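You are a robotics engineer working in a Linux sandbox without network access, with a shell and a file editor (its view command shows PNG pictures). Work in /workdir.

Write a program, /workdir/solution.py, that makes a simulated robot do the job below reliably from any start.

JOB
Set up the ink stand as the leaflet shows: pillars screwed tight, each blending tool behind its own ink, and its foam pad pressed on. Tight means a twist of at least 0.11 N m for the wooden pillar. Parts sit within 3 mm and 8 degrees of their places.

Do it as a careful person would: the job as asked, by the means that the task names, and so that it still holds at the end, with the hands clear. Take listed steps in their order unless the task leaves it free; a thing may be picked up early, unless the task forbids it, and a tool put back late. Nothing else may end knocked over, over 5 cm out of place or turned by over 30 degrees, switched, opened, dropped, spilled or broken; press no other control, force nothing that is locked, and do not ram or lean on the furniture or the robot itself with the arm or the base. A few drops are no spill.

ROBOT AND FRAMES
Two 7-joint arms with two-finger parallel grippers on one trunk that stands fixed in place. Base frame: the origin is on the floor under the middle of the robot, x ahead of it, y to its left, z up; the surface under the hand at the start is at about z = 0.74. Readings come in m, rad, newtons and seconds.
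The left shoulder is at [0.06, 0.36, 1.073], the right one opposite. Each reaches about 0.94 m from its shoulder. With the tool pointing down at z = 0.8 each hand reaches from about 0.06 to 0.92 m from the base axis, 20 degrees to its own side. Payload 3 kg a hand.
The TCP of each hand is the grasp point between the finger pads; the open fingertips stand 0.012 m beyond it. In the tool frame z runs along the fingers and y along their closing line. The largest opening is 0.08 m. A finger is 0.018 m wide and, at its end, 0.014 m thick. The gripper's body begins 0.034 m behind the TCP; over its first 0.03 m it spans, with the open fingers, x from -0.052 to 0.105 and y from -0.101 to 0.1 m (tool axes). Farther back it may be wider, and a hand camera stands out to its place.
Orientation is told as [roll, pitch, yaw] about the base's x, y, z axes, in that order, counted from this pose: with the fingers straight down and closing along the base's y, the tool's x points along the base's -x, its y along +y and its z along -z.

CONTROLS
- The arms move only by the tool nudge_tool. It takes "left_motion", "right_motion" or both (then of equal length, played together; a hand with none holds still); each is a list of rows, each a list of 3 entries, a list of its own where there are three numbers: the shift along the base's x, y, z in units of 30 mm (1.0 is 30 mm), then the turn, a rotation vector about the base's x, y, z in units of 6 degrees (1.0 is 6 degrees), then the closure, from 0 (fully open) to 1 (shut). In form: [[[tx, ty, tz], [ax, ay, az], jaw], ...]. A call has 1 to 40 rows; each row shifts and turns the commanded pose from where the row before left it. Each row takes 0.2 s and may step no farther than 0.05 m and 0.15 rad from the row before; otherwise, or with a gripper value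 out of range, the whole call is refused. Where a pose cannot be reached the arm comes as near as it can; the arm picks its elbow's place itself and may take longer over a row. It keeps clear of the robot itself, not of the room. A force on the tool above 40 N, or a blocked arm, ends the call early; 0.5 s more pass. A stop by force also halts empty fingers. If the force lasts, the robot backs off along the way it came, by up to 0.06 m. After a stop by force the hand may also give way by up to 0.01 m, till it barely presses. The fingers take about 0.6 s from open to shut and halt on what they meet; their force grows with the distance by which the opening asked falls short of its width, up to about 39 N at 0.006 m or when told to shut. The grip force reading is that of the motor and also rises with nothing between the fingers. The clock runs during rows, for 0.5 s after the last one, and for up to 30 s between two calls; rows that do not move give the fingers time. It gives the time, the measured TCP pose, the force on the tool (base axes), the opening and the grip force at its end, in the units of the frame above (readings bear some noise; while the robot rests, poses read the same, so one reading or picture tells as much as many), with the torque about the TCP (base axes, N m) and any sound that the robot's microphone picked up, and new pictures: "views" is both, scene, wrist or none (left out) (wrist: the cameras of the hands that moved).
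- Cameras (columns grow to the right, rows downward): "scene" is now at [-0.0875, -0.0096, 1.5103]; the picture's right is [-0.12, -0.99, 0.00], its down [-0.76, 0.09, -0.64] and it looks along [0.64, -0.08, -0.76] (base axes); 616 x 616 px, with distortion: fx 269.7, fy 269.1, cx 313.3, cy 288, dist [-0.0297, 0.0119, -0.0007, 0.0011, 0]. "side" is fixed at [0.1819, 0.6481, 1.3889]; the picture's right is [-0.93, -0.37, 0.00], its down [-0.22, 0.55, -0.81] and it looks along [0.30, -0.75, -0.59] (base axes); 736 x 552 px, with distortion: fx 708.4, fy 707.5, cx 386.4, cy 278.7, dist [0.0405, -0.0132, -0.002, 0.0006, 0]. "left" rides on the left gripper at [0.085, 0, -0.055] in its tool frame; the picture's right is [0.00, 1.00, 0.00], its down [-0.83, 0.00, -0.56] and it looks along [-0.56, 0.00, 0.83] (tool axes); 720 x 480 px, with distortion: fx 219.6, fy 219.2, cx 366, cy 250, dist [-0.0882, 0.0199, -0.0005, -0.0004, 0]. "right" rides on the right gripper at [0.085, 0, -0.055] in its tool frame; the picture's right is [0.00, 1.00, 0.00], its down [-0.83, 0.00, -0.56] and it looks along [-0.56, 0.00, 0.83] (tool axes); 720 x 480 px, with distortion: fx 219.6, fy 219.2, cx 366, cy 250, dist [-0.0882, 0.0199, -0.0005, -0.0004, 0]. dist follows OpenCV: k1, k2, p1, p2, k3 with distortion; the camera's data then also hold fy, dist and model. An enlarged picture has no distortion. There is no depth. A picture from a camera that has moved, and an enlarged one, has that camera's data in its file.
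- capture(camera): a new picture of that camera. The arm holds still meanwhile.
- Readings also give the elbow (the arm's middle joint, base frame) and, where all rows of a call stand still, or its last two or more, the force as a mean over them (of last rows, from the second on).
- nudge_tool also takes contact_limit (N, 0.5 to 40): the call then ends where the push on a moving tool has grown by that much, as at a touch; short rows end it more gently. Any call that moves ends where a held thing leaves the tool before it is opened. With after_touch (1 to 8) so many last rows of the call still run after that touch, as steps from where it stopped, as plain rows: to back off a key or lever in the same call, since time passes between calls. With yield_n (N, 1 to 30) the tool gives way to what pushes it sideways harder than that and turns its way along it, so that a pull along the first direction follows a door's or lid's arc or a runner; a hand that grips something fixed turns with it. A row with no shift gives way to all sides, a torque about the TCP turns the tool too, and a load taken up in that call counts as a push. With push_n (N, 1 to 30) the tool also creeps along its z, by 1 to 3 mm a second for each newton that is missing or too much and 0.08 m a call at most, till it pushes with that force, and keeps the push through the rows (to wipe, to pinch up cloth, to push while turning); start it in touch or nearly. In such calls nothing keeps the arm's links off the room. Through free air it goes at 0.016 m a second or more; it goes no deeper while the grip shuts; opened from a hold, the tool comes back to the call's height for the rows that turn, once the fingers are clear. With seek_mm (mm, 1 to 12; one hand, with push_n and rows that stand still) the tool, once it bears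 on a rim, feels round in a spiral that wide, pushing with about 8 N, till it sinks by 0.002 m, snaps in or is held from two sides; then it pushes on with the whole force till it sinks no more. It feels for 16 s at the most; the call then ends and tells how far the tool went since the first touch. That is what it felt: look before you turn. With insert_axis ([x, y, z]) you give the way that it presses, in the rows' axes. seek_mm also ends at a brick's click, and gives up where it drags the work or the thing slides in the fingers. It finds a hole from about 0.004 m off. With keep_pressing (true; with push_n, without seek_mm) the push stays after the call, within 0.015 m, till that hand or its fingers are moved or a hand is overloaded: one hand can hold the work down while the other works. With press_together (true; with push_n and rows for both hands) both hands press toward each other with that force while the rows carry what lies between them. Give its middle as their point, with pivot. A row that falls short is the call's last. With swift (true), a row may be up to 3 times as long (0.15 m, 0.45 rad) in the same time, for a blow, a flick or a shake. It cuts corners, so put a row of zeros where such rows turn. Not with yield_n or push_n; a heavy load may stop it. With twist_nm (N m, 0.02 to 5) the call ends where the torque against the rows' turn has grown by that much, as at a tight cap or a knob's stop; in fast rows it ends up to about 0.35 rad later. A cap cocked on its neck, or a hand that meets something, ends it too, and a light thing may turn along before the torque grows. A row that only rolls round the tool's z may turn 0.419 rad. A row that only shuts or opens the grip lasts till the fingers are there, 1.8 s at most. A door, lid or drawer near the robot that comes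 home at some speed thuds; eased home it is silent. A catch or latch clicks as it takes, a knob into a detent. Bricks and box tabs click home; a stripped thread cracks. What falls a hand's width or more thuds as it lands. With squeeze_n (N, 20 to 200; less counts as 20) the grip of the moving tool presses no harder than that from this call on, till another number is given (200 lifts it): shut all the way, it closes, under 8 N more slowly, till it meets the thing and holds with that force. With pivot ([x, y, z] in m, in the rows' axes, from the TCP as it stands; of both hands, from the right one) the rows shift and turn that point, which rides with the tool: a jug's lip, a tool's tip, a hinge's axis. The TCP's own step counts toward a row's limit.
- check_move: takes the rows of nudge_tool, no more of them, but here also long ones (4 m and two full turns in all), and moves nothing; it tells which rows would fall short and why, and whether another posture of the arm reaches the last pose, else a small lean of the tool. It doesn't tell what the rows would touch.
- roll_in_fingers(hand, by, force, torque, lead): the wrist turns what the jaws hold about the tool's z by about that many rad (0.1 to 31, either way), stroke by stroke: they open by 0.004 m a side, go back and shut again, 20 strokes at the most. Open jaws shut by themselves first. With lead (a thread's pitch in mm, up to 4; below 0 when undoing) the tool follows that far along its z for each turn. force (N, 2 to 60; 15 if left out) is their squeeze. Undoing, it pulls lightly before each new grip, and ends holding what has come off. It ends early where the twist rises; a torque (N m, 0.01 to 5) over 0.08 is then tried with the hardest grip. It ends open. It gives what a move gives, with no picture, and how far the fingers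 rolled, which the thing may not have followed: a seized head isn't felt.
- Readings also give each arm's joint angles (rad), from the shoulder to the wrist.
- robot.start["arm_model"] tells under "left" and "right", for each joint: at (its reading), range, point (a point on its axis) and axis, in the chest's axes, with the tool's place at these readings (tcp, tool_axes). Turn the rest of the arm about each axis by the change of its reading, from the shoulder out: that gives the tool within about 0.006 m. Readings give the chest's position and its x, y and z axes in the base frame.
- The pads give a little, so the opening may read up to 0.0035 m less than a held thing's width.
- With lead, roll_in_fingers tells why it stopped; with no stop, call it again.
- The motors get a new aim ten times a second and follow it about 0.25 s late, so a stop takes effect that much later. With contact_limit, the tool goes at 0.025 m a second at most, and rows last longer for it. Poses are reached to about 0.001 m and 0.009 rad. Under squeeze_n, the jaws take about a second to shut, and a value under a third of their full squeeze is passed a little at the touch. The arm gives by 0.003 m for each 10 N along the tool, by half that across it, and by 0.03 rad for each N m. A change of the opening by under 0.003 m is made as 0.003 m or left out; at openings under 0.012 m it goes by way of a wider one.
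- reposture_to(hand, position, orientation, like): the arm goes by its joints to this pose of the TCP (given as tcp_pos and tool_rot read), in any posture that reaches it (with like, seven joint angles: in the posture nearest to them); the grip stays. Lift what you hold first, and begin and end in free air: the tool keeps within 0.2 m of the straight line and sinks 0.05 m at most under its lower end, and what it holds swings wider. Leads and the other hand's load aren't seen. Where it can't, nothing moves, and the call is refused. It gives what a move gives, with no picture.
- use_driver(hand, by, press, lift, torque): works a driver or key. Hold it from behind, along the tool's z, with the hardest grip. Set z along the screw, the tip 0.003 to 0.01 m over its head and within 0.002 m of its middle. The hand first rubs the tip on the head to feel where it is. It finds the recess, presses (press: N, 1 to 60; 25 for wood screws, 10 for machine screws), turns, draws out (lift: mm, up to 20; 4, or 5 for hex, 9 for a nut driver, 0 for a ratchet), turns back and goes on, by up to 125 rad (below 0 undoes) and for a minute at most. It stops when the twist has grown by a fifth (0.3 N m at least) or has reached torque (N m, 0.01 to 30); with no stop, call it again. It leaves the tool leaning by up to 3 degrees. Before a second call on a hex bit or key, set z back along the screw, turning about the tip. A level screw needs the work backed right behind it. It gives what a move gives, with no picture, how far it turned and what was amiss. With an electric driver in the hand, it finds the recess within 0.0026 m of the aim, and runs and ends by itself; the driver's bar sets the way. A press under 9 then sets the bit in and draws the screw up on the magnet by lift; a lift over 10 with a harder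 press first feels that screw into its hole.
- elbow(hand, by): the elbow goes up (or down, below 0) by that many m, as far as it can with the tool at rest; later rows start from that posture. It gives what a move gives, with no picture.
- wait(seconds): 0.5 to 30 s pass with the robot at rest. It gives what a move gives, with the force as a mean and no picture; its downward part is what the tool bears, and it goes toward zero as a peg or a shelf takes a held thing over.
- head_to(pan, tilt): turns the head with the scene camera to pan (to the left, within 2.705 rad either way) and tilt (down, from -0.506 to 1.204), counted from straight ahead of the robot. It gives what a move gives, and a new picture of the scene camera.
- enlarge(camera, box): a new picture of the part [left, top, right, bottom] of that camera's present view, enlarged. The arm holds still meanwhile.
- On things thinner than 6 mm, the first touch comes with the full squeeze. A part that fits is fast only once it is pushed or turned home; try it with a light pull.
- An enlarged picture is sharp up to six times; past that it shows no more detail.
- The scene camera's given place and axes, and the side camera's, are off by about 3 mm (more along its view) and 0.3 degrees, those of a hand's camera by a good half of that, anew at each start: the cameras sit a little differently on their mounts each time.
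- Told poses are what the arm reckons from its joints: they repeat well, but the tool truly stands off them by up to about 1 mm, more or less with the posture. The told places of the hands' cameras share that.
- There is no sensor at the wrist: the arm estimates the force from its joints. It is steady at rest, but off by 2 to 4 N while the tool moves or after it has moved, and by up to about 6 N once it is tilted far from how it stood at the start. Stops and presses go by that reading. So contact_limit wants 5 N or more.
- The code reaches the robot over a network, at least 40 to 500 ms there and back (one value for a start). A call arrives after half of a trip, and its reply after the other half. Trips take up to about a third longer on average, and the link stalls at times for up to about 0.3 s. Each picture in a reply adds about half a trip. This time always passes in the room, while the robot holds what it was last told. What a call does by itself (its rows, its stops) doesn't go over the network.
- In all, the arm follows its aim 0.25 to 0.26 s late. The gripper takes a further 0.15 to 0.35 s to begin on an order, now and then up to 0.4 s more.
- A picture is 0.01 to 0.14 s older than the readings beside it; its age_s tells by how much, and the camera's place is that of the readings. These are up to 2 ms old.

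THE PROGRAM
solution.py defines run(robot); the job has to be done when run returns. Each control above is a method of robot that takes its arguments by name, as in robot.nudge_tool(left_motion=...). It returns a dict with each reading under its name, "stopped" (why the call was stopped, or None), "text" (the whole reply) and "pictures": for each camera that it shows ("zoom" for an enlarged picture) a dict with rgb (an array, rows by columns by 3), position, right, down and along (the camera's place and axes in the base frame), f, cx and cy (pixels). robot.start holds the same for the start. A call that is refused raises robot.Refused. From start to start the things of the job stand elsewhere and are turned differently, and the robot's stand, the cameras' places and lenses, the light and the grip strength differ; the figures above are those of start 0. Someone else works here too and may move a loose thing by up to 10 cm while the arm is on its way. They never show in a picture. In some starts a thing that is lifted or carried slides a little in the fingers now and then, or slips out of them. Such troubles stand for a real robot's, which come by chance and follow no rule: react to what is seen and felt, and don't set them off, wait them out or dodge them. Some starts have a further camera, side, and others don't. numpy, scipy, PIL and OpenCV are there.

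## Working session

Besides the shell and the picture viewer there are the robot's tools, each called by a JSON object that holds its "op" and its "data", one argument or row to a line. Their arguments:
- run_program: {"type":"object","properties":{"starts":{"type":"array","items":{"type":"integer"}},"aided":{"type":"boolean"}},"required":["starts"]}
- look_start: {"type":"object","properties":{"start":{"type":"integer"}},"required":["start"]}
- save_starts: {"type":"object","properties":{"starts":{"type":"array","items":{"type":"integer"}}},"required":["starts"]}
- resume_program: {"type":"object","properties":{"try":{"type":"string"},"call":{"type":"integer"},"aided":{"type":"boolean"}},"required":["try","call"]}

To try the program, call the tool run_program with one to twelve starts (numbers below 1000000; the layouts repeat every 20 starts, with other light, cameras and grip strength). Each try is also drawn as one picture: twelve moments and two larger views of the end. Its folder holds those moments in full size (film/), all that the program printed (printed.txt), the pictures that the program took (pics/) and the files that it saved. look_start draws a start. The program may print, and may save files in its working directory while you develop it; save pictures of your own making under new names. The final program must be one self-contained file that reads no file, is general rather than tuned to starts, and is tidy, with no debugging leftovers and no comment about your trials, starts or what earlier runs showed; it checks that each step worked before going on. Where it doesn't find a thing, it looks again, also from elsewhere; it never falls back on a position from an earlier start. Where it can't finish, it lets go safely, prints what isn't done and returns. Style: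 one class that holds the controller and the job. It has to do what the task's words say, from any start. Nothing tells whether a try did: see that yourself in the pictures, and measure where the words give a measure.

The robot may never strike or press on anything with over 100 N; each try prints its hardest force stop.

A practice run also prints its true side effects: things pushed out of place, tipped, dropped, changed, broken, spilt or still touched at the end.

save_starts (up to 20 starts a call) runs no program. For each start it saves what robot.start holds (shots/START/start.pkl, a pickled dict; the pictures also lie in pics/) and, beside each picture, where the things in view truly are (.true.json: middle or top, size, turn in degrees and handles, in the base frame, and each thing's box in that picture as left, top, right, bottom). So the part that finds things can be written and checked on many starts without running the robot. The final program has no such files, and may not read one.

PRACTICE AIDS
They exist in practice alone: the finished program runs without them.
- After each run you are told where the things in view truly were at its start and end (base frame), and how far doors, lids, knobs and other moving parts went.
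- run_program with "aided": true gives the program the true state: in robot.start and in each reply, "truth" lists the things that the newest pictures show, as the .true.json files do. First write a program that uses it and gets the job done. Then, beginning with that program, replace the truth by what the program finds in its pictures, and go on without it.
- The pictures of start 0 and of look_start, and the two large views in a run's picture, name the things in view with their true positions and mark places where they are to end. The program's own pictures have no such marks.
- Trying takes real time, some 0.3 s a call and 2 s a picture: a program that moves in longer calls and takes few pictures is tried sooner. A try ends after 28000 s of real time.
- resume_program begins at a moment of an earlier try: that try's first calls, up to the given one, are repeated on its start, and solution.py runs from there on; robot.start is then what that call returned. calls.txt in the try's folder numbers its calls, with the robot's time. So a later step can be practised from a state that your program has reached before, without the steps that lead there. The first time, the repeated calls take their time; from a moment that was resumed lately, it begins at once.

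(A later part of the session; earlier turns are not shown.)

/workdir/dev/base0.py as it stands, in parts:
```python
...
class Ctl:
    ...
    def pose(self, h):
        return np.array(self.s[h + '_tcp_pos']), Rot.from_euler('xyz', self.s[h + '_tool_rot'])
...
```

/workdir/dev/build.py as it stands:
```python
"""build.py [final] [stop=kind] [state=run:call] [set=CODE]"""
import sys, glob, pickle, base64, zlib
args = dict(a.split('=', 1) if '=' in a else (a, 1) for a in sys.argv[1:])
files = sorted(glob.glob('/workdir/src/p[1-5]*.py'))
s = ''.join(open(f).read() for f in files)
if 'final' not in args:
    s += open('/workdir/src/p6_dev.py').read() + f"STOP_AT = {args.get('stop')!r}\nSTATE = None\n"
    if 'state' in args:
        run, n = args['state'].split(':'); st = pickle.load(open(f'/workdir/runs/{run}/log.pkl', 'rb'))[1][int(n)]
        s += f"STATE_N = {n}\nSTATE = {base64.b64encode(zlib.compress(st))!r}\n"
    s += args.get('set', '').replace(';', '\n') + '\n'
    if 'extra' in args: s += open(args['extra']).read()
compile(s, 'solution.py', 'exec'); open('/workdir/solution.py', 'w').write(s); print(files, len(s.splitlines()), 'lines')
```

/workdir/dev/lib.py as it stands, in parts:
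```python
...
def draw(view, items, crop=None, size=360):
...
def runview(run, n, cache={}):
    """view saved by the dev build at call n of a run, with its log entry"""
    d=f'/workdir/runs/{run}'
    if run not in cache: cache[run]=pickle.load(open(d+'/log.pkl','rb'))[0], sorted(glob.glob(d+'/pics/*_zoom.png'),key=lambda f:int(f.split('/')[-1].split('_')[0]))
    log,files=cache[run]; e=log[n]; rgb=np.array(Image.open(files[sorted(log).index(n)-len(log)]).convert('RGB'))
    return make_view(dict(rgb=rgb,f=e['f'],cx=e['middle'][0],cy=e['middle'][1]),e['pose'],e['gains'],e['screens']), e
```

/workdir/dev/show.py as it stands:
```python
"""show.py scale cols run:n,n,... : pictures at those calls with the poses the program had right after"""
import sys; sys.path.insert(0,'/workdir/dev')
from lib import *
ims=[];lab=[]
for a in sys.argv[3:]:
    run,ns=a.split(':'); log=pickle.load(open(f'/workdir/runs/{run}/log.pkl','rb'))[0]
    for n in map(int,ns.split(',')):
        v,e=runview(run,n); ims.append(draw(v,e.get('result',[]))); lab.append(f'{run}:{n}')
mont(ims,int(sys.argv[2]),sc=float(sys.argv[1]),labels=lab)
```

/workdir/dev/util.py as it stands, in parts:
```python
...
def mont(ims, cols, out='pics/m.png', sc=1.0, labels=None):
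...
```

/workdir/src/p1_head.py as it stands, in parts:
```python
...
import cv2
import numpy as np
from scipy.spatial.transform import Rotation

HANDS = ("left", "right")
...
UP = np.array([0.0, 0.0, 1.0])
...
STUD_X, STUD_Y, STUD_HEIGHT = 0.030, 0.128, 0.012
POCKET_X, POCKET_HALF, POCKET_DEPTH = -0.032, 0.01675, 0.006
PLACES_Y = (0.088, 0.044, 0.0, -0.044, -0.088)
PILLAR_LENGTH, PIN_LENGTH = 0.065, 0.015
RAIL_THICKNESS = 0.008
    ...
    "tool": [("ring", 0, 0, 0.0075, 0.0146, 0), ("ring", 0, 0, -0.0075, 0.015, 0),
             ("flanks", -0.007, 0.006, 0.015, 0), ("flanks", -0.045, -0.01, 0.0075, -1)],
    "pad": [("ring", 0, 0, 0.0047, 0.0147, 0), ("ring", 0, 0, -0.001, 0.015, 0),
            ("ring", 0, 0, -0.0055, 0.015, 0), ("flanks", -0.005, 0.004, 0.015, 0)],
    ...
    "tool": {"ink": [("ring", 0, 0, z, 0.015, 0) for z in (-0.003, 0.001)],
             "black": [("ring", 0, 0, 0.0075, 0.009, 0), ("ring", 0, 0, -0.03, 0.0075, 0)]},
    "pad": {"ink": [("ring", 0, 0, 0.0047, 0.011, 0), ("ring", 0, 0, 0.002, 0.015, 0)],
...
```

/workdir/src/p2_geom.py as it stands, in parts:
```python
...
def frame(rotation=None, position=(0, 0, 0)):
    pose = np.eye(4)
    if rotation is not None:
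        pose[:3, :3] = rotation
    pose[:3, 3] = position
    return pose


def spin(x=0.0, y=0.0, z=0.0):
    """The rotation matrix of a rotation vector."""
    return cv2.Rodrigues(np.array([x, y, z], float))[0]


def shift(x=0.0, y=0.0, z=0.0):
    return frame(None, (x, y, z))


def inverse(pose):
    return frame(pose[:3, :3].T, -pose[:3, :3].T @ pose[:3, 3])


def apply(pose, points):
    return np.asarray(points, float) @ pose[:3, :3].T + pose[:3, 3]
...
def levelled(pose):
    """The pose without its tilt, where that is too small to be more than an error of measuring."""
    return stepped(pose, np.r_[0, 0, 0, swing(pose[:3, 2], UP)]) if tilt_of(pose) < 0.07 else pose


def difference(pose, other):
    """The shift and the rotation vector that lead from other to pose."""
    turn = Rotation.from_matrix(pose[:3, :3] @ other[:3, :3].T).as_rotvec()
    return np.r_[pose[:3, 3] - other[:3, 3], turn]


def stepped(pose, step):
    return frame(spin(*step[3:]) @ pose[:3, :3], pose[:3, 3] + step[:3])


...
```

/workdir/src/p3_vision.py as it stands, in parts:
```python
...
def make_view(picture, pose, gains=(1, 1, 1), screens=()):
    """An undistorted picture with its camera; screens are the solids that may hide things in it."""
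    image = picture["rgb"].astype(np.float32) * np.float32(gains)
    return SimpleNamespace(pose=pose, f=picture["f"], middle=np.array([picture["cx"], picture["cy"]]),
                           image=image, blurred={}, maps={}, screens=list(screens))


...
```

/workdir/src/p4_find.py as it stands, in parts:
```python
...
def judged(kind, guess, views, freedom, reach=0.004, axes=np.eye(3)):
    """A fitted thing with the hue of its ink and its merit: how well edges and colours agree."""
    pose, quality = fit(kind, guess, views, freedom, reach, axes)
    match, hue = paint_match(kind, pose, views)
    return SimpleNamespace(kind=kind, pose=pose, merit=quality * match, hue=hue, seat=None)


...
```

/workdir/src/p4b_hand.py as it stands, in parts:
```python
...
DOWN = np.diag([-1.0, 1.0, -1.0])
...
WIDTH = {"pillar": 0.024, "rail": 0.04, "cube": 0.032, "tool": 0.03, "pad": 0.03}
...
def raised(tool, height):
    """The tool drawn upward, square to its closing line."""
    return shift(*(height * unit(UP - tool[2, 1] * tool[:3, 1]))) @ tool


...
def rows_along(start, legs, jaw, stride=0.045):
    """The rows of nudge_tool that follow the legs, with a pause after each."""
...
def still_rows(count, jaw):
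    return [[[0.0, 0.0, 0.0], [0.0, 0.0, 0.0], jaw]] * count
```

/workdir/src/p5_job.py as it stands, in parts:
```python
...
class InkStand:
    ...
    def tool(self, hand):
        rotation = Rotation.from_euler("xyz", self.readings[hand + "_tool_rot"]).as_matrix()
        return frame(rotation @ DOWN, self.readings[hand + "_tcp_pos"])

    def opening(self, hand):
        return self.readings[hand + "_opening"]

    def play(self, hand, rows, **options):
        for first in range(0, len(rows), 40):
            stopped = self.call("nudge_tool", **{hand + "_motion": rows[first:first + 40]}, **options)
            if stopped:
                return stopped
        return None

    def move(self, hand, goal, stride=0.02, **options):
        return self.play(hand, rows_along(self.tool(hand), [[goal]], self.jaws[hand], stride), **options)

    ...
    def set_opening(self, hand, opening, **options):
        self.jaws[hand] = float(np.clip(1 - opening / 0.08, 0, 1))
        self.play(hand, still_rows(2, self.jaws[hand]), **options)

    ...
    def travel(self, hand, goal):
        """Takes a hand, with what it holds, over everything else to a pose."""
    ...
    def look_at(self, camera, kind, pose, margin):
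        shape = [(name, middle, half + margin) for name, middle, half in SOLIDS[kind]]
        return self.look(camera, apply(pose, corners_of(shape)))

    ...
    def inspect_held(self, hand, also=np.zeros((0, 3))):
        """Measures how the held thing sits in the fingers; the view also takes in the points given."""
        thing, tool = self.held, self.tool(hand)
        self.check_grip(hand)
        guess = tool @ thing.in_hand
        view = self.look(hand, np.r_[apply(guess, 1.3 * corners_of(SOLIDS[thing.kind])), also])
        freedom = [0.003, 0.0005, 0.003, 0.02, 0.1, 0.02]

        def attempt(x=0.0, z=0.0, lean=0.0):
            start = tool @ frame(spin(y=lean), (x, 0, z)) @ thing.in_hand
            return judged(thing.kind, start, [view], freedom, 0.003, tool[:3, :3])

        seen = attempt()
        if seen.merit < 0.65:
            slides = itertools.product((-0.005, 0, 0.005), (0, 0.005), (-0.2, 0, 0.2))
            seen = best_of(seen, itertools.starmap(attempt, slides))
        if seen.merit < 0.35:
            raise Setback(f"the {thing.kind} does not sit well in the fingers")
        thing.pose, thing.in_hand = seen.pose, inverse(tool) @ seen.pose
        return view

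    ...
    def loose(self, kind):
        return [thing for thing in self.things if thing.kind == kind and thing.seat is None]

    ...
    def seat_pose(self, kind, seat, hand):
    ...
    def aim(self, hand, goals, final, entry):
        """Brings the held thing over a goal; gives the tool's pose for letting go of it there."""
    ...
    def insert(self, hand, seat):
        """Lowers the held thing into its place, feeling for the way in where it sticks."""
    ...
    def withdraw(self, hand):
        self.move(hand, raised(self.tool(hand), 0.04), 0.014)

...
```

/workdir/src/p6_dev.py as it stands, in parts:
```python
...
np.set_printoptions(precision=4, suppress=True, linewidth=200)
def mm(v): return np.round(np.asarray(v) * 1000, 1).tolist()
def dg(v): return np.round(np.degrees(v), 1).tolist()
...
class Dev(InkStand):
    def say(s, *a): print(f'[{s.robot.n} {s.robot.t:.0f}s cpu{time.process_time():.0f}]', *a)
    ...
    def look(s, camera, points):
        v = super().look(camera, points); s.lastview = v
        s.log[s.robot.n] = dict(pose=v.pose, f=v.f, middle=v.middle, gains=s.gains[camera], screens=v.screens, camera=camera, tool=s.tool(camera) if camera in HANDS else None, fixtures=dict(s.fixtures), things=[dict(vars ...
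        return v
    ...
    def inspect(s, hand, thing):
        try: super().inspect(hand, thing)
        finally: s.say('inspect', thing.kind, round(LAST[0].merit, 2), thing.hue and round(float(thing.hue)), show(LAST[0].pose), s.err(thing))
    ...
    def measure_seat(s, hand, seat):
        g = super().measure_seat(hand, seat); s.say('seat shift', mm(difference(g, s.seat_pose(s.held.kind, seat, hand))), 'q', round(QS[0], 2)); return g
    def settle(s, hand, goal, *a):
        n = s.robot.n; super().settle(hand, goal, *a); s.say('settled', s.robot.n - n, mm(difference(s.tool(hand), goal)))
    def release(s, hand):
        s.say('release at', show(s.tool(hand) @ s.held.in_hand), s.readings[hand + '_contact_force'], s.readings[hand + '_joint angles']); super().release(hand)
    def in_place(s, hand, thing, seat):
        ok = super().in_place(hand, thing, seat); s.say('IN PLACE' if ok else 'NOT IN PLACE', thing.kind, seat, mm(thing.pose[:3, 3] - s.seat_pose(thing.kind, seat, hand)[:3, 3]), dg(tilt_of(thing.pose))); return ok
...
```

View /workdir/pics/m.png

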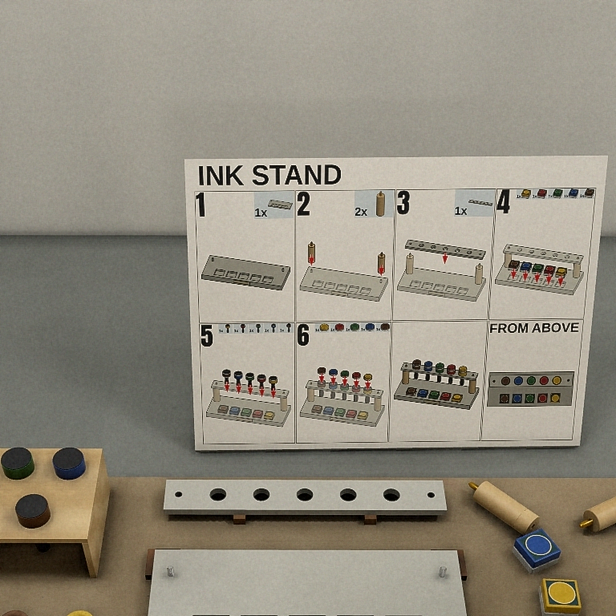

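```bash
cd /workdir && python - <<'E'
import re
p='src/p6_dev.py'; s=open(p).read()
s=s.replace("def mm(v):","TRACE = open('trace.txt', 'w')\n_print = print\ndef print(*a):\n    _print(*a, file=TRACE, flush=True)\n    if str(a[0]).startswith(('Not done', 'Traceback')) or 'END' in a[1:2]: _print(*a)\ndef mm(v):",1)
open(p,'w').write(s)
p='src/p1_head.py'; s=open(p).read()
s=s.replace("-0.032, 0.01675, 0.006","-0.032, 0.01675, 0.007").replace("PILLAR_LENGTH, PIN_LENGTH = 0.065, 0.015","PILLAR_LENGTH, PIN_LENGTH = 0.066, 0.015")
open(p,'w').write(s)
E
cat > /tmp/x1.py <<'E'
def test(s):
    h = 'left'
    def tr(*names): return [(n, s.robot.truth[n]['centre'], s.robot.truth[n]['tilt']) for n in names]
    pad = min(s.loose('pad'), key=lambda t: abs(t.hue - 24))
    plan = s.plan(pad); s.jaws[h] = 1 - .042 / .08
    s.travel(h, raised(plan.pick, .035)); s.inspect(h, pad); plan = s.plan(pad); s.travel(h, raised(plan.pick, .035))
    s.move(h, plan.pick, contact_limit=12); s.move(h, plan.pick)
    s.look_at(h, 'pad', pad.pose, .012)
    for o in (.0285, .0255, .022, .034, .027):
        s.set_opening(h, o, squeeze_n=200); s.look_at(h, 'pad', pad.pose, .012); s.say('asked', o, s.opening(h), s.readings['left_finger_force'], tr('brown foam pad'))
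    pad.in_hand = inverse(s.tool(h)) @ levelled(pad.pose); pad.in_hand[1, 3] = 0; s.held = pad
    s.move(h, shift(z=.025) @ s.tool(h))
    goal = s.seat_pose('pad', 0, h); place = s.aim(h, [goal], True, .014); place = s.aim(h, [s.measure_seat(h, 0)], True, .014)
    s.settle(h, shift(z=.001) @ place); s.release(h); grip = s.tool(h); s.withdraw(h); s.in_place(h, pad, 0)
    def pull():
        s.set_opening(h, .04); g = frame(grip[:3, :3], pad.pose[:3, 3] + .009 * UP); s.travel(h, shift(z=.02) @ g); s.move(h, g)
        s.set_opening(h, .024); s.move(h, shift(z=.008) @ g, .002); s.look_at(h, 'pad', pad.pose, .02); s.say('PULLED', tr('brown foam pad', 'brown blending tool'), s.readings['left_contact_force'])
        s.move(h, shift(z=.0008) @ g, .002); s.say('down', s.readings['left_contact_force']); s.set_opening(h, .04); s.withdraw(h); s.in_place(h, pad, 0)
    pull()
    for depth in (.001, .003, .006, .011):
        top = frame(grip[:3, :3], pad.pose[:3, 3] + (.0055 + .012) * UP)
        s.set_opening(h, 0); s.travel(h, shift(z=.004) @ top); s.say('before', s.readings['left_contact_force'])
        s.play(h, rows_along(s.tool(h), [[shift(z=-depth) @ top]], 1.0, .002) + still_rows(4, 1.0)); s.say('PRESSED', depth, s.readings['left_tcp_pos'], s.readings['left_contact_force'], s.readings['left_wrist_torque'], [l for l in s.readings['text'].split('\n') if not l.startswith(('left', 'right', 'chest', 'head', 'time', 'truth'))][:4])
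        s.move(h, shift(z=.03) @ top, .01); s.in_place(h, pad, 0); pull()
Dev.run = test
E
python dev/build.py state=008_start3:338 extra=/tmp/x1.py
```

```text
['/workdir/src/p1_head.py', '/workdir/src/p2_geom.py', '/workdir/src/p3_vision.py', '/workdir/src/p4_find.py', '/workdir/src/p4b_hand.py', '/workdir/src/p5_job.py'] 1474 lines
```

{"op": "resume_program", "data": {
  "try": "008_start3",
  "call": 338,
  "aided": true
}}

```text
start 3: the program ran to its end; ended at 759 s after 23 calls; force stops 0; side effects: none; picture: runs/009_start3/film.png
truly, at the start (base frame, m): five hole rail middle [0.655, 0.02, 0.764], turned -90.0 degrees; brown ink cube middle [0.409, 0.081, 0.76], turned 151.0 degrees; brown blending tool middle [0.59, 0.275, 0.793], turned -90.0 degrees; brown foam pad middle [0.505, 0.29, 0.755], turned -90.0 degrees; blue ink cube middle [0.381, 0.006, 0.755], turned -84.0 degrees; blue blending tool middle [0.65, 0.25, 0.793], turned -90.0 degrees; blue foam pad middle [0.435, 0.32, 0.755], turned -90.0 degrees; green ink cube middle [0.384, -0.145, 0.757], turned 52.0 degrees; green blending tool middle [0.65, 0.3, 0.793], turned -90.0 degrees; green foam pad middle [0.514, 0.359, 0.755], turned 73.0 degrees; red ink cube middle [0.676, -0.341, 0.76], turned 54.0 degrees; red blending tool middle [0.59, 0.325, 0.793], turned -90.0 degrees; red foam pad middle [0.426, 0.272, 0.755], turned -15.0 degrees; yellow ink cube middle [0.558, -0.319, 0.76], turned -147.0 degrees; yellow blending tool middle [0.65, 0.35, 0.793], turned -90.0 degrees; yellow foam pad middle [0.505, 0.23, 0.755], turned -90.0 degrees
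truly, at the end (base frame, m): five hole rail middle [0.554, 0.021, 0.838], turned -90.0 degrees; brown ink cube middle [0.492, 0.108, 0.771], turned 90.0 degrees; brown blending tool middle [0.553, 0.109, 0.824], turned -90.0 degrees; brown foam pad middle [0.505, 0.29, 0.755], turned -90.0 degrees; blue ink cube middle [0.492, 0.064, 0.771], turned 88.0 degrees; blue blending tool middle [0.554, 0.065, 0.824], turned -90.0 degrees; blue foam pad middle [0.435, 0.32, 0.755], turned -90.0 degrees; green ink cube middle [0.493, 0.02, 0.771], turned -90.0 degrees; green blending tool middle [0.553, 0.021, 0.824], turned -90.0 degrees; green foam pad middle [0.514, 0.359, 0.755], turned 73.0 degrees; red ink cube middle [0.493, -0.025, 0.771], turned 0.0 degrees; red blending tool middle [0.554, -0.023, 0.824], turned -105.0 degrees; red foam pad middle [0.426, 0.272, 0.755], turned -15.0 degrees; yellow ink cube middle [0.492, -0.068, 0.771], turned 90.0 degrees; yellow blending tool middle [0.553, -0.068, 0.824], turned -90.0 degrees; yellow foam pad middle [0.505, 0.23, 0.755], turned -90.0 degrees
[361 759s cpu3] END ['pad']
```

```bash
cd /workdir; ls runs/009_start3; cat runs/009_start3/trace.txt | cut -c1-220
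```

```text
calls.txt
film
film.png
log.pkl
pics
printed.txt
solution.py
trace.txt
[340 0s cpu2] plan pad 0 left cost 3.4 final True open 0.042 pick [505.3, 290.4, 765.1] rpy [0.0, 0.0, 0.0] place [555.3, 109.0, 872.1] rpy [0.1, 0.0, -45.0]
[342 742s cpu2] inspect pad 0.81 25 [506.1, 289.8, 755.0] tilt 1.9 yaw 0.0 | brown err [1.1, -0.2, 0.0] t0
[344 742s cpu2] plan pad 0 left cost 3.6 final True open 0.042 pick [506.1, 289.8, 764.0] rpy [0.0, 0.0, 0.0] place [555.3, 109.0, 872.1] rpy [0.1, 0.0, -45.0]
[350 748s cpu2] asked 0.0285 0.027 2.0 [('brown foam pad', [0.505, 0.29, 0.755], 0)]
  [351] nudge_tool stopped: stopped in row 2 (left hand): the held thing left the tool; the commanded pose is now the measured one
[352 750s cpu2] asked 0.0255 0.0203 13.9 [('brown foam pad', [0.505, 0.29, 0.756], 0)]
[354 752s cpu2] asked 0.022 0.0232 6.4 [('brown foam pad', [0.505, 0.29, 0.756], 0)]
[356 753s cpu3] asked 0.034 0.0345 0.0 [('brown foam pad', [0.505, 0.29, 0.755], 0)]
  [357] nudge_tool stopped: stopped in row 2 (left hand): the held thing left the tool; the commanded pose is now the measured one
[358 755s cpu3] asked 0.027 0.025 3.8 [('brown foam pad', [0.505, 0.29, 0.755], 0)]
[361 759s cpu3] held pad [0.03 0.13] open 0.028 change [0.0, 0.0, 0.0] [0.0, 0.0, 0.0] | brown err [1.1, -0.2, 0.0] t0
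1462, in test
    goal = s.seat_pose('pad', 0, h); place = s.aim(h, [goal], True, .014); place = s.aim(h, [s.measure_seat(h, 0)], True, .014)
                                                                                             ~~~~~~~~~~~~~~^^^^^^
  File "solution.py", line 1417, in measure_seat
    g = super().measure_seat(hand, seat); s.say('seat shift', mm(difference(g, s.seat_pose(s.held.kind, seat, hand))), 'q', round(QS[0], 2)); return g
  File "solution.py", line 1226, in measure_seat
    view = self.inspect_held(hand, apply(goal, corners_of([around])))
  File "solution.py", line 1414, in inspect_held
    try: return super().inspect_held(hand, *a)
                ~~~~~~~~~~~~~~~~~~~~^^^^^^^^^^
  File "solution.py", line 1040, in inspect_held
    raise Setback(f"the {thing.kind} does not sit well in the fingers")
<run_path>.Setback: the pad does not sit well in the fingers

[361 759s cpu3] END ['pad']
```

```bash
cd /workdir && OMP_NUM_THREADS=1 python dev/show.py 0.5 3 009_start3:348,350,352,354 008_start3:351,380,433,526,550
```

```text
(no output)
```

View /workdir/pics/m.png

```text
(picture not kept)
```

```bash
cd /workdir && python - <<'E'
def sub(p, a, b, n=1):
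    s=open(p).read(); assert a in s, (p, a); open(p,'w').write(s.replace(a,b,n))
sub('src/p2_geom.py', '''def inverse(pose):
    return frame(pose[:3, :3].T, -pose[:3, :3].T @ pose[:3, 3])


''', '')
sub('src/p1_head.py', 'import numpy as np\n', 'import numpy as np\nfrom numpy.linalg import inv as inverse\n')
sub('src/p2_geom.py', 'pose[:3, :3] @ other[:3, :3].T).as_rotvec()', 'pose[:3, :3] @ inverse(other[:3, :3])).as_rotvec()')
sub('src/p1_head.py', '''("flanks", -0.045, -0.01, 0.0075, -1)],''', '''("flanks", -0.029, -0.022, 0.0059, -1),
             ("flanks", -0.049, -0.042, 0.0077, -1)],''')
sub('src/p1_head.py', '''("ring", 0, 0, 0.0047, 0.0147, 0), ("ring", 0, 0, -0.001, 0.015, 0),''', '''("ring", 0, 0, 0.0047, 0.0148, 0), ("ring", 0, 0, -0.0005, 0.015, 0),''')
sub('src/p1_head.py', '''("ring", 0, 0, -0.03, 0.0075, 0)''', '''("ring", 0, 0, -0.045, 0.0075, 0)''')
sub('src/p5_job.py', '''        freedom = [0.003, 0.0005, 0.003, 0.02, 0.1, 0.02]

        def attempt(x=0.0, z=0.0, lean=0.0):
            start = tool @ frame(spin(y=lean), (x, 0, z)) @ thing.in_hand
            return judged(thing.kind, start, [view], freedom, 0.003, tool[:3, :3])
''', '''        freedom = [0.003, 0.0005, 0.003, 0.02, 0.1, 0.02]
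        squash = np.diag([1, self.opening(hand) / WIDTH["pad"] if thing.kind == "pad" else 1, 1, 1])

        def attempt(x=0.0, z=0.0, lean=0.0):
            start = tool @ frame(spin(y=lean), (x, 0, z))
            result = judged(thing.kind, start @ squash @ thing.in_hand, [view], freedom, 0.003, tool[:3, :3])
            result.pose = stepped(start @ thing.in_hand, difference(result.pose, start @ squash @ thing.in_hand))
            return result
''')
open('dev/sub.py','w').write('''def sub(p, a, b, n=1):
    p='/workdir/src/'+p; s=open(p).read(); assert s.count(a)>=1, (p, a); open(p,'w').write(s.replace(a,b,n))
''')
E
cat > /tmp/t.py <<'E'
import sys; sys.path.insert(0,'/workdir/dev')
from lib import *
ims=[]
for run,n,o in [('009_start3',348,.03),('009_start3',352,.0203),('008_start3',351,.0195),('008_start3',380,.0198),('008_start3',404,.0198),('008_start3',433,.0195),('008_start3',526,.0198),('008_start3',550,.0198)]:
    v,e=runview(run,n); tool=e['tool']
    ih=inverse(frame(DOWN,(0,0,.009)))
    for w in (o-.001,o,o+.001):
        g=tool@np.diag([1,w/.03,1,1])@ih
        r=judged('pad',g,[v],[0.003, 0.0005, 0.003, 0.02, 0.1, 0.02],.003,tool[:3,:3]); d=difference(r.pose,g)
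        t=min((t for k,t in e['truth'].items() if 'pad' in k),key=lambda t:np.linalg.norm(t['centre']-g[:3,3]))
        print(run,n,round(w,4),round(r.merit,2),np.round(d[:3]@tool[:3,:3]*1000,1),np.round(np.degrees(d[3:]@tool[:3,:3]),1),'err',np.round((r.pose[:3,3]-t['centre'])@tool[:3,:3]*1000,1),t['tilt'])
        if w==o: ims.append(draw(v,[('pad',r.pose)],(g[:3,3],.022),300))
mont(ims,4)
E
OMP_NUM_THREADS=1 python /tmp/t.py
```

```text
009_start3 348 0.029 0.29 [ 2.  -0.2 -1.3] [-0.1  1.7  0. ] err [ 1.  -0.2 -1.7] 0
009_start3 348 0.03 0.31 [ 0.8 -0.3 -0.3] [ 0.1  0.9 -0. ] err [-0.2 -0.2 -0.7] 0
009_start3 348 0.031 0.3 [-1.2 -0.3  1.4] [ 0.2 -1.4  0. ] err [-2.2 -0.2  1. ] 0
009_start3 352 0.0193 0.13 [ 1.1  0.  -0.8] [-0.   0.2  0.1] err [0.1 0.1 0.2] 0
009_start3 352 0.0203 0.15 [ 1.7 -0.  -1.3] [0.1 1.2 0.1] err [ 0.7 -0.  -0.3] 0
009_start3 352 0.0213 0.15 [ 0.5 -0.  -0.3] [0.1 0.5 0. ] err [-0.5  0.   0.7] 0
008_start3 351 0.0185 0.0 [0. 0. 0.] [-0.  0.  0.] err [-1.1 -0.4 -0.2] 0
008_start3 351 0.0195 0.0 [0. 0. 0.] [-0.  0. -0.] err [-1.1 -0.4 -0.2] 0
008_start3 351 0.0205 0.0 [0. 0. 0.] [-0.  0. -0.] err [-1.1 -0.4 -0.2] 0
008_start3 380 0.0188 0.8 [ 1.6  0.  -1. ] [-0.  -0.1  0. ] err [ 0.2  0.7 -0.6] 0
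008_start3 380 0.0198 0.85 [ 1.7 -0.  -1.1] [0.  0.7 0.1] err [ 0.3  0.6 -0.7] 0
008_start3 380 0.0208 0.84 [ 0.7 -0.1 -0.4] [-0.1  0.5  0. ] err [-0.6  0.6  0. ] 0
008_start3 404 0.0188 0.82 [ 0.6  0.1 -1.1] [0.1 0.8 0. ] err [ 0.7  0.3 -1.1] 0
008_start3 404 0.0198 0.83 [ 0.3 -0.  -0.9] [0.1 0.8 0.1] err [ 0.4  0.2 -0.9] 0
008_start3 404 0.0208 0.86 [-0.2 -0.  -0.4] [0.  0.8 0. ] err [-0.1  0.2 -0.4] 0
008_start3 433 0.0185 0.43 [ 0.5 -0.1 -0.7] [ 0.1 -0.1 -0. ] err [-0.5  0.3 -4.6] 0
008_start3 433 0.0195 0.4 [-0.2 -0.2 -0.1] [-0.  -0.8 -0.1] err [-1.2  0.1 -4. ] 0
008_start3 433 0.0205 0.44 [-0.1 -0.2 -0.4] [ 0.  -1.6 -0.1] err [-1.1  0.1 -4.3] 0
008_start3 526 0.0188 0.63 [ 1.1  0.1 -1. ] [0.1 0.5 0. ] err [ 0.8  0.2 -0.7] 0
008_start3 526 0.0198 0.57 [ 0.6  0.  -0.6] [0.  0.1 0. ] err [ 0.4  0.1 -0.3] 0
008_start3 526 0.0208 0.52 [-0.6 -0.   0.5] [ 0.  -1.2  0. ] err [-0.9  0.1  0.8] 0
008_start3 550 0.0188 0.62 [ 1.6  0.  -0. ] [0.1 3.5 0.1] err [3.  0.1 0.1] 14
008_start3 550 0.0198 0.74 [1.1 0.1 0.5] [-0.   3.4 -0.1] err [2.5 0.3 0.5] 14
008_start3 550 0.0208 0.75 [1.5 0.  0.1] [-0.1  3.8 -0.1] err [2.9 0.2 0.2] 14
```

View /workdir/pics/m.png

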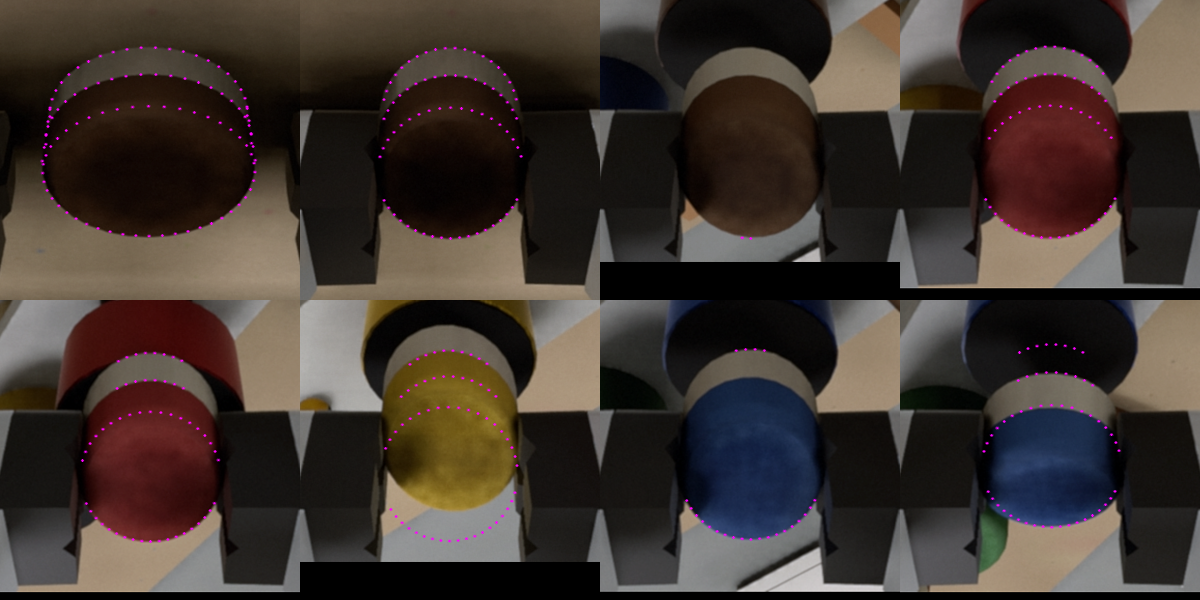

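```bash
cd /workdir && PYTHONPATH=dev python - <<'E'
from sub import sub
sub('p6_dev.py','screens=v.screens','screens=list(v.screens)')
sub('p3_vision.py','''    image = picture["rgb"].astype(np.float32) * np.float32(gains)
''','''    image = picture["rgb"].astype(np.float32) * np.float32(gains)
    image *= np.clip(130 / (np.percentile(image[::4, ::4].max(-1), 75) + 1), 1, 2.5)
''')
sub('p5_job.py','freedom = [0.003, 0.0005, 0.003, 0.02, 0.1, 0.02]','freedom = [0.0004 if thing.kind == "pad" else 0.002, 0.0005, 0.004, 0.02, 0.1, 0.02]')
s=open('/tmp/x1.py').read()
a=s.index("    s.look_at(h, 'pad', pad.pose, .012)\n    for o"); b=s.index("    pad.in_hand =")
s=s[:a]+"    s.set_opening(h, 0, squeeze_n=20)\n"+s[b:]
s=s.replace("s.set_opening(h, .024);","s.set_opening(h, 0, squeeze_n=20);")
open('/tmp/x1.py','w').write(s)
E
python dev/build.py state=008_start3:338 extra=/tmp/x1.py >/dev/null
```

```text
(no output)
```

{"op": "resume_program", "data": {
  "try": "008_start3",
  "call": 338,
  "aided": true
}}

```text
start 3: the program ran to its end; ended at 846 s after 88 calls; force stops 0; side effects: none; picture: runs/010_start3/film.png
truly, at the start (base frame, m): five hole rail middle [0.655, 0.02, 0.764], turned -90.0 degrees; brown ink cube middle [0.409, 0.081, 0.76], turned 151.0 degrees; brown blending tool middle [0.59, 0.275, 0.793], turned -90.0 degrees; brown foam pad middle [0.505, 0.29, 0.755], turned -90.0 degrees; blue ink cube middle [0.381, 0.006, 0.755], turned -84.0 degrees; blue blending tool middle [0.65, 0.25, 0.793], turned -90.0 degrees; blue foam pad middle [0.435, 0.32, 0.755], turned -90.0 degrees; green ink cube middle [0.384, -0.145, 0.757], turned 52.0 degrees; green blending tool middle [0.65, 0.3, 0.793], turned -90.0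 degrees; green foam pad middle [0.514, 0.359, 0.755], turned 73.0 degrees; red ink cube middle [0.676, -0.341, 0.76], turned 54.0 degrees; red blending tool middle [0.59, 0.325, 0.793], turned -90.0 degrees; red foam pad middle [0.426, 0.272, 0.755], turned -15.0 degrees; yellow ink cube middle [0.558, -0.319, 0.76], turned -147.0 degrees; yellow blending tool middle [0.65, 0.35, 0.793], turned -90.0 degrees; yellow foam pad middle [0.505, 0.23, 0.755], turned -90.0 degrees
truly, at the end (base frame, m): five hole rail middle [0.554, 0.02, 0.838], turned -90.0 degrees; brown ink cube middle [0.493, 0.108, 0.771], turned 90.0 degrees; brown blending tool middle [0.553, 0.108, 0.824], turned -91.0 degrees; brown foam pad middle [0.554, 0.107, 0.863], turned -136.0 degrees; blue ink cube middle [0.493, 0.064, 0.771], turned 88.0 degrees; blue blending tool middle [0.554, 0.065, 0.824], turned -90.0 degrees; blue foam pad middle [0.435, 0.32, 0.755], turned -90.0 degrees; green ink cube middle [0.493, 0.02, 0.771], turned -90.0 degrees; green blending tool middle [0.554, 0.02, 0.824], turned -90.0 degrees; green foam pad middle [0.514, 0.359, 0.755], turned 73.0 degrees; red ink cube middle [0.493, -0.025, 0.771], turned 0.0 degrees; red blending tool middle [0.554, -0.023, 0.824], turned -105.0 degrees; red foam pad middle [0.426, 0.272, 0.755], turned -15.0 degrees; yellow ink cube middle [0.492, -0.068, 0.771], turned 90.0 degrees; yellow blending tool middle [0.554, -0.068, 0.824], turned -90.0 degrees; yellow foam pad middle [0.505, 0.23, 0.755], turned -90.0 degrees
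[426 846s cpu3] END ['pad']
```

```bash
cd /workdir; cat runs/010_start3/trace.txt | grep -v "IN PLACE" | cut -c1-330
```

```text
[340 0s cpu1] plan pad 0 left cost 3.4 final True open 0.042 pick [505.3, 290.4, 765.1] rpy [0.0, 0.0, 0.0] place [555.3, 109.0, 872.1] rpy [0.1, 0.0, -45.0]
[342 742s cpu1] inspect pad 0.86 25 [505.7, 289.7, 755.0] tilt 1.2 yaw 0.0 | brown err [0.7, -0.3, -0.0] t0
[344 742s cpu2] plan pad 0 left cost 3.6 final True open 0.042 pick [505.7, 289.7, 764.0] rpy [0.0, 0.0, 0.0] place [555.3, 109.0, 872.1] rpy [0.1, 0.0, -45.0]
[351 753s cpu2] held pad [0.71 0.71] open 0.0195 change [0.1, 0.0, -0.3] [0.0, -1.2, 0.0] | brown err [0.3, -0.9, -0.0] t0
[351 753s cpu2] seat shift [-1.0, -0.2, -0.0, -0.0, -0.0, -0.0] q 0.52
[353 755s cpu2] settled 1 [-0.1, 0.0, -0.4, -2.5, -1.3, -3.6]
[353 755s cpu2] release at [554.3, 107.9, 863.2] tilt 0.1 yaw -45.2 [-0.4, 0.6, 0.4] [0.098, 0.356, 0.372, 2.185, -0.218, 0.654, -0.168]
[356 758s cpu2] inspect pad 0.92 24 [554.2, 108.4, 862.2] tilt 0.3 yaw -45.2 | brown err [0.2, -0.6, -0.8] t0
[362 765s cpu2] PULLED [('brown foam pad', [0.554, 0.109, 0.87], 0), ('brown blending tool', [0.553, 0.109, 0.824], 0)] [-0.8, -0.5, 1.5]
[363 767s cpu2] down [-1.0, 1.5, 1.7]
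[366 769s cpu2] inspect pad 0.92 24 [554.8, 107.9, 862.4] tilt 0.6 yaw -45.2 | brown err [0.8, -0.1, -0.6] t0
[368 773s cpu2] before [-0.3, 0.5, 1.6]
[369 775s cpu2] PRESSED 0.001 [0.5547, 0.1083, 0.8803] [-1.3, 0.0, 5.1] [-0.1, -0.09, -0.01] []
[371 776s cpu2] inspect pad 0.92 24 [554.7, 108.4, 862.5] tilt 1.2 yaw -45.2 | brown err [0.7, -0.6, -0.5] t0
[377 784s cpu2] PULLED [('brown foam pad', [0.555, 0.109, 0.87], 0), ('brown blending tool', [0.554, 0.109, 0.831], 0)] [-0.6, 0.5, -0.3]
[378 786s cpu2] down [-0.8, 0.6, 1.8]
[381 788s cpu2] inspect pad 0.9 24 [555.1, 108.3, 862.6] tilt 1.5 yaw -45.2 | brown err [0.1, 0.3, -0.4] t0
[383 792s cpu2] before [-0.4, -1.4, 2.5]
[384 794s cpu2] PRESSED 0.003 [0.5561, 0.108, 0.8803] [-1.2, -0.6, 7.2] [-0.12, -0.06, 0.08] []
[386 796s cpu3] inspect pad 0.9 24 [555.6, 108.6, 862.6] tilt 1.6 yaw -45.2 | brown err [-0.4, -0.4, -0.4] t0
[392 803s cpu3] PULLED [('brown foam pad', [0.556, 0.109, 0.87], 0), ('brown blending tool', [0.555, 0.109, 0.831], 0)] [0.0, 0.9, -0.2]
[393 804s cpu3] down [-1.6, 0.8, 1.4]
[396 807s cpu3] inspect pad 0.92 25 [555.8, 108.0, 862.4] tilt 1.7 yaw -45.2 | brown err [-0.2, 0.0, -0.6] t0
[398 811s cpu3] before [-1.0, 1.0, 0.3]
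[399 814s cpu3] PRESSED 0.006 [0.557, 0.1077, 0.88] [-3.7, 2.2, 14.6] [-0.18, -0.12, 0.08] []
[401 815s cpu3] inspect pad 0.9 23 [556.3, 107.7, 862.6] tilt 1.5 yaw -45.2 | brown err [0.3, -0.3, -0.4] t0
[407 822s cpu3] PULLED [('brown foam pad', [0.555, 0.108, 0.87], 1), ('brown blending tool', [0.554, 0.109, 0.831], 1)] [-0.7, 0.1, -1.8]
[408 824s cpu3] down [-0.8, 0.1, 1.5]
[411 827s cpu3] inspect pad 0.93 24 [556.0, 107.3, 862.5] tilt 1.8 yaw -45.2 | brown err [-0.0, 0.3, -0.5] t0
[413 830s cpu3] before [-0.4, -0.2, 2.4]
[414 833s cpu3] PRESSED 0.011 [0.5581, 0.1061, 0.8797] [-4.3, 1.8, 28.0] [-0.15, 0.1, 0.13] []
[416 835s cpu3] inspect pad 0.87 24 [555.1, 107.0, 862.6] tilt 1.9 yaw -45.2 | brown err [0.1, 0.0, -0.4] t0
[422 842s cpu3] PULLED [('brown foam pad', [0.554, 0.108, 0.871], 0), ('brown blending tool', [0.553, 0.109, 0.832], 0)] [-0.8, -1.3, 0.1]
[423 844s cpu3] down [-1.2, 0.7, 1.5]
[426 846s cpu3] inspect pad 0.92 24 [554.5, 106.9, 863.0] tilt 2.2 yaw -45.2 | brown err [0.5, -0.1, 0.0] t0
[426 846s cpu3] END ['pad']
```

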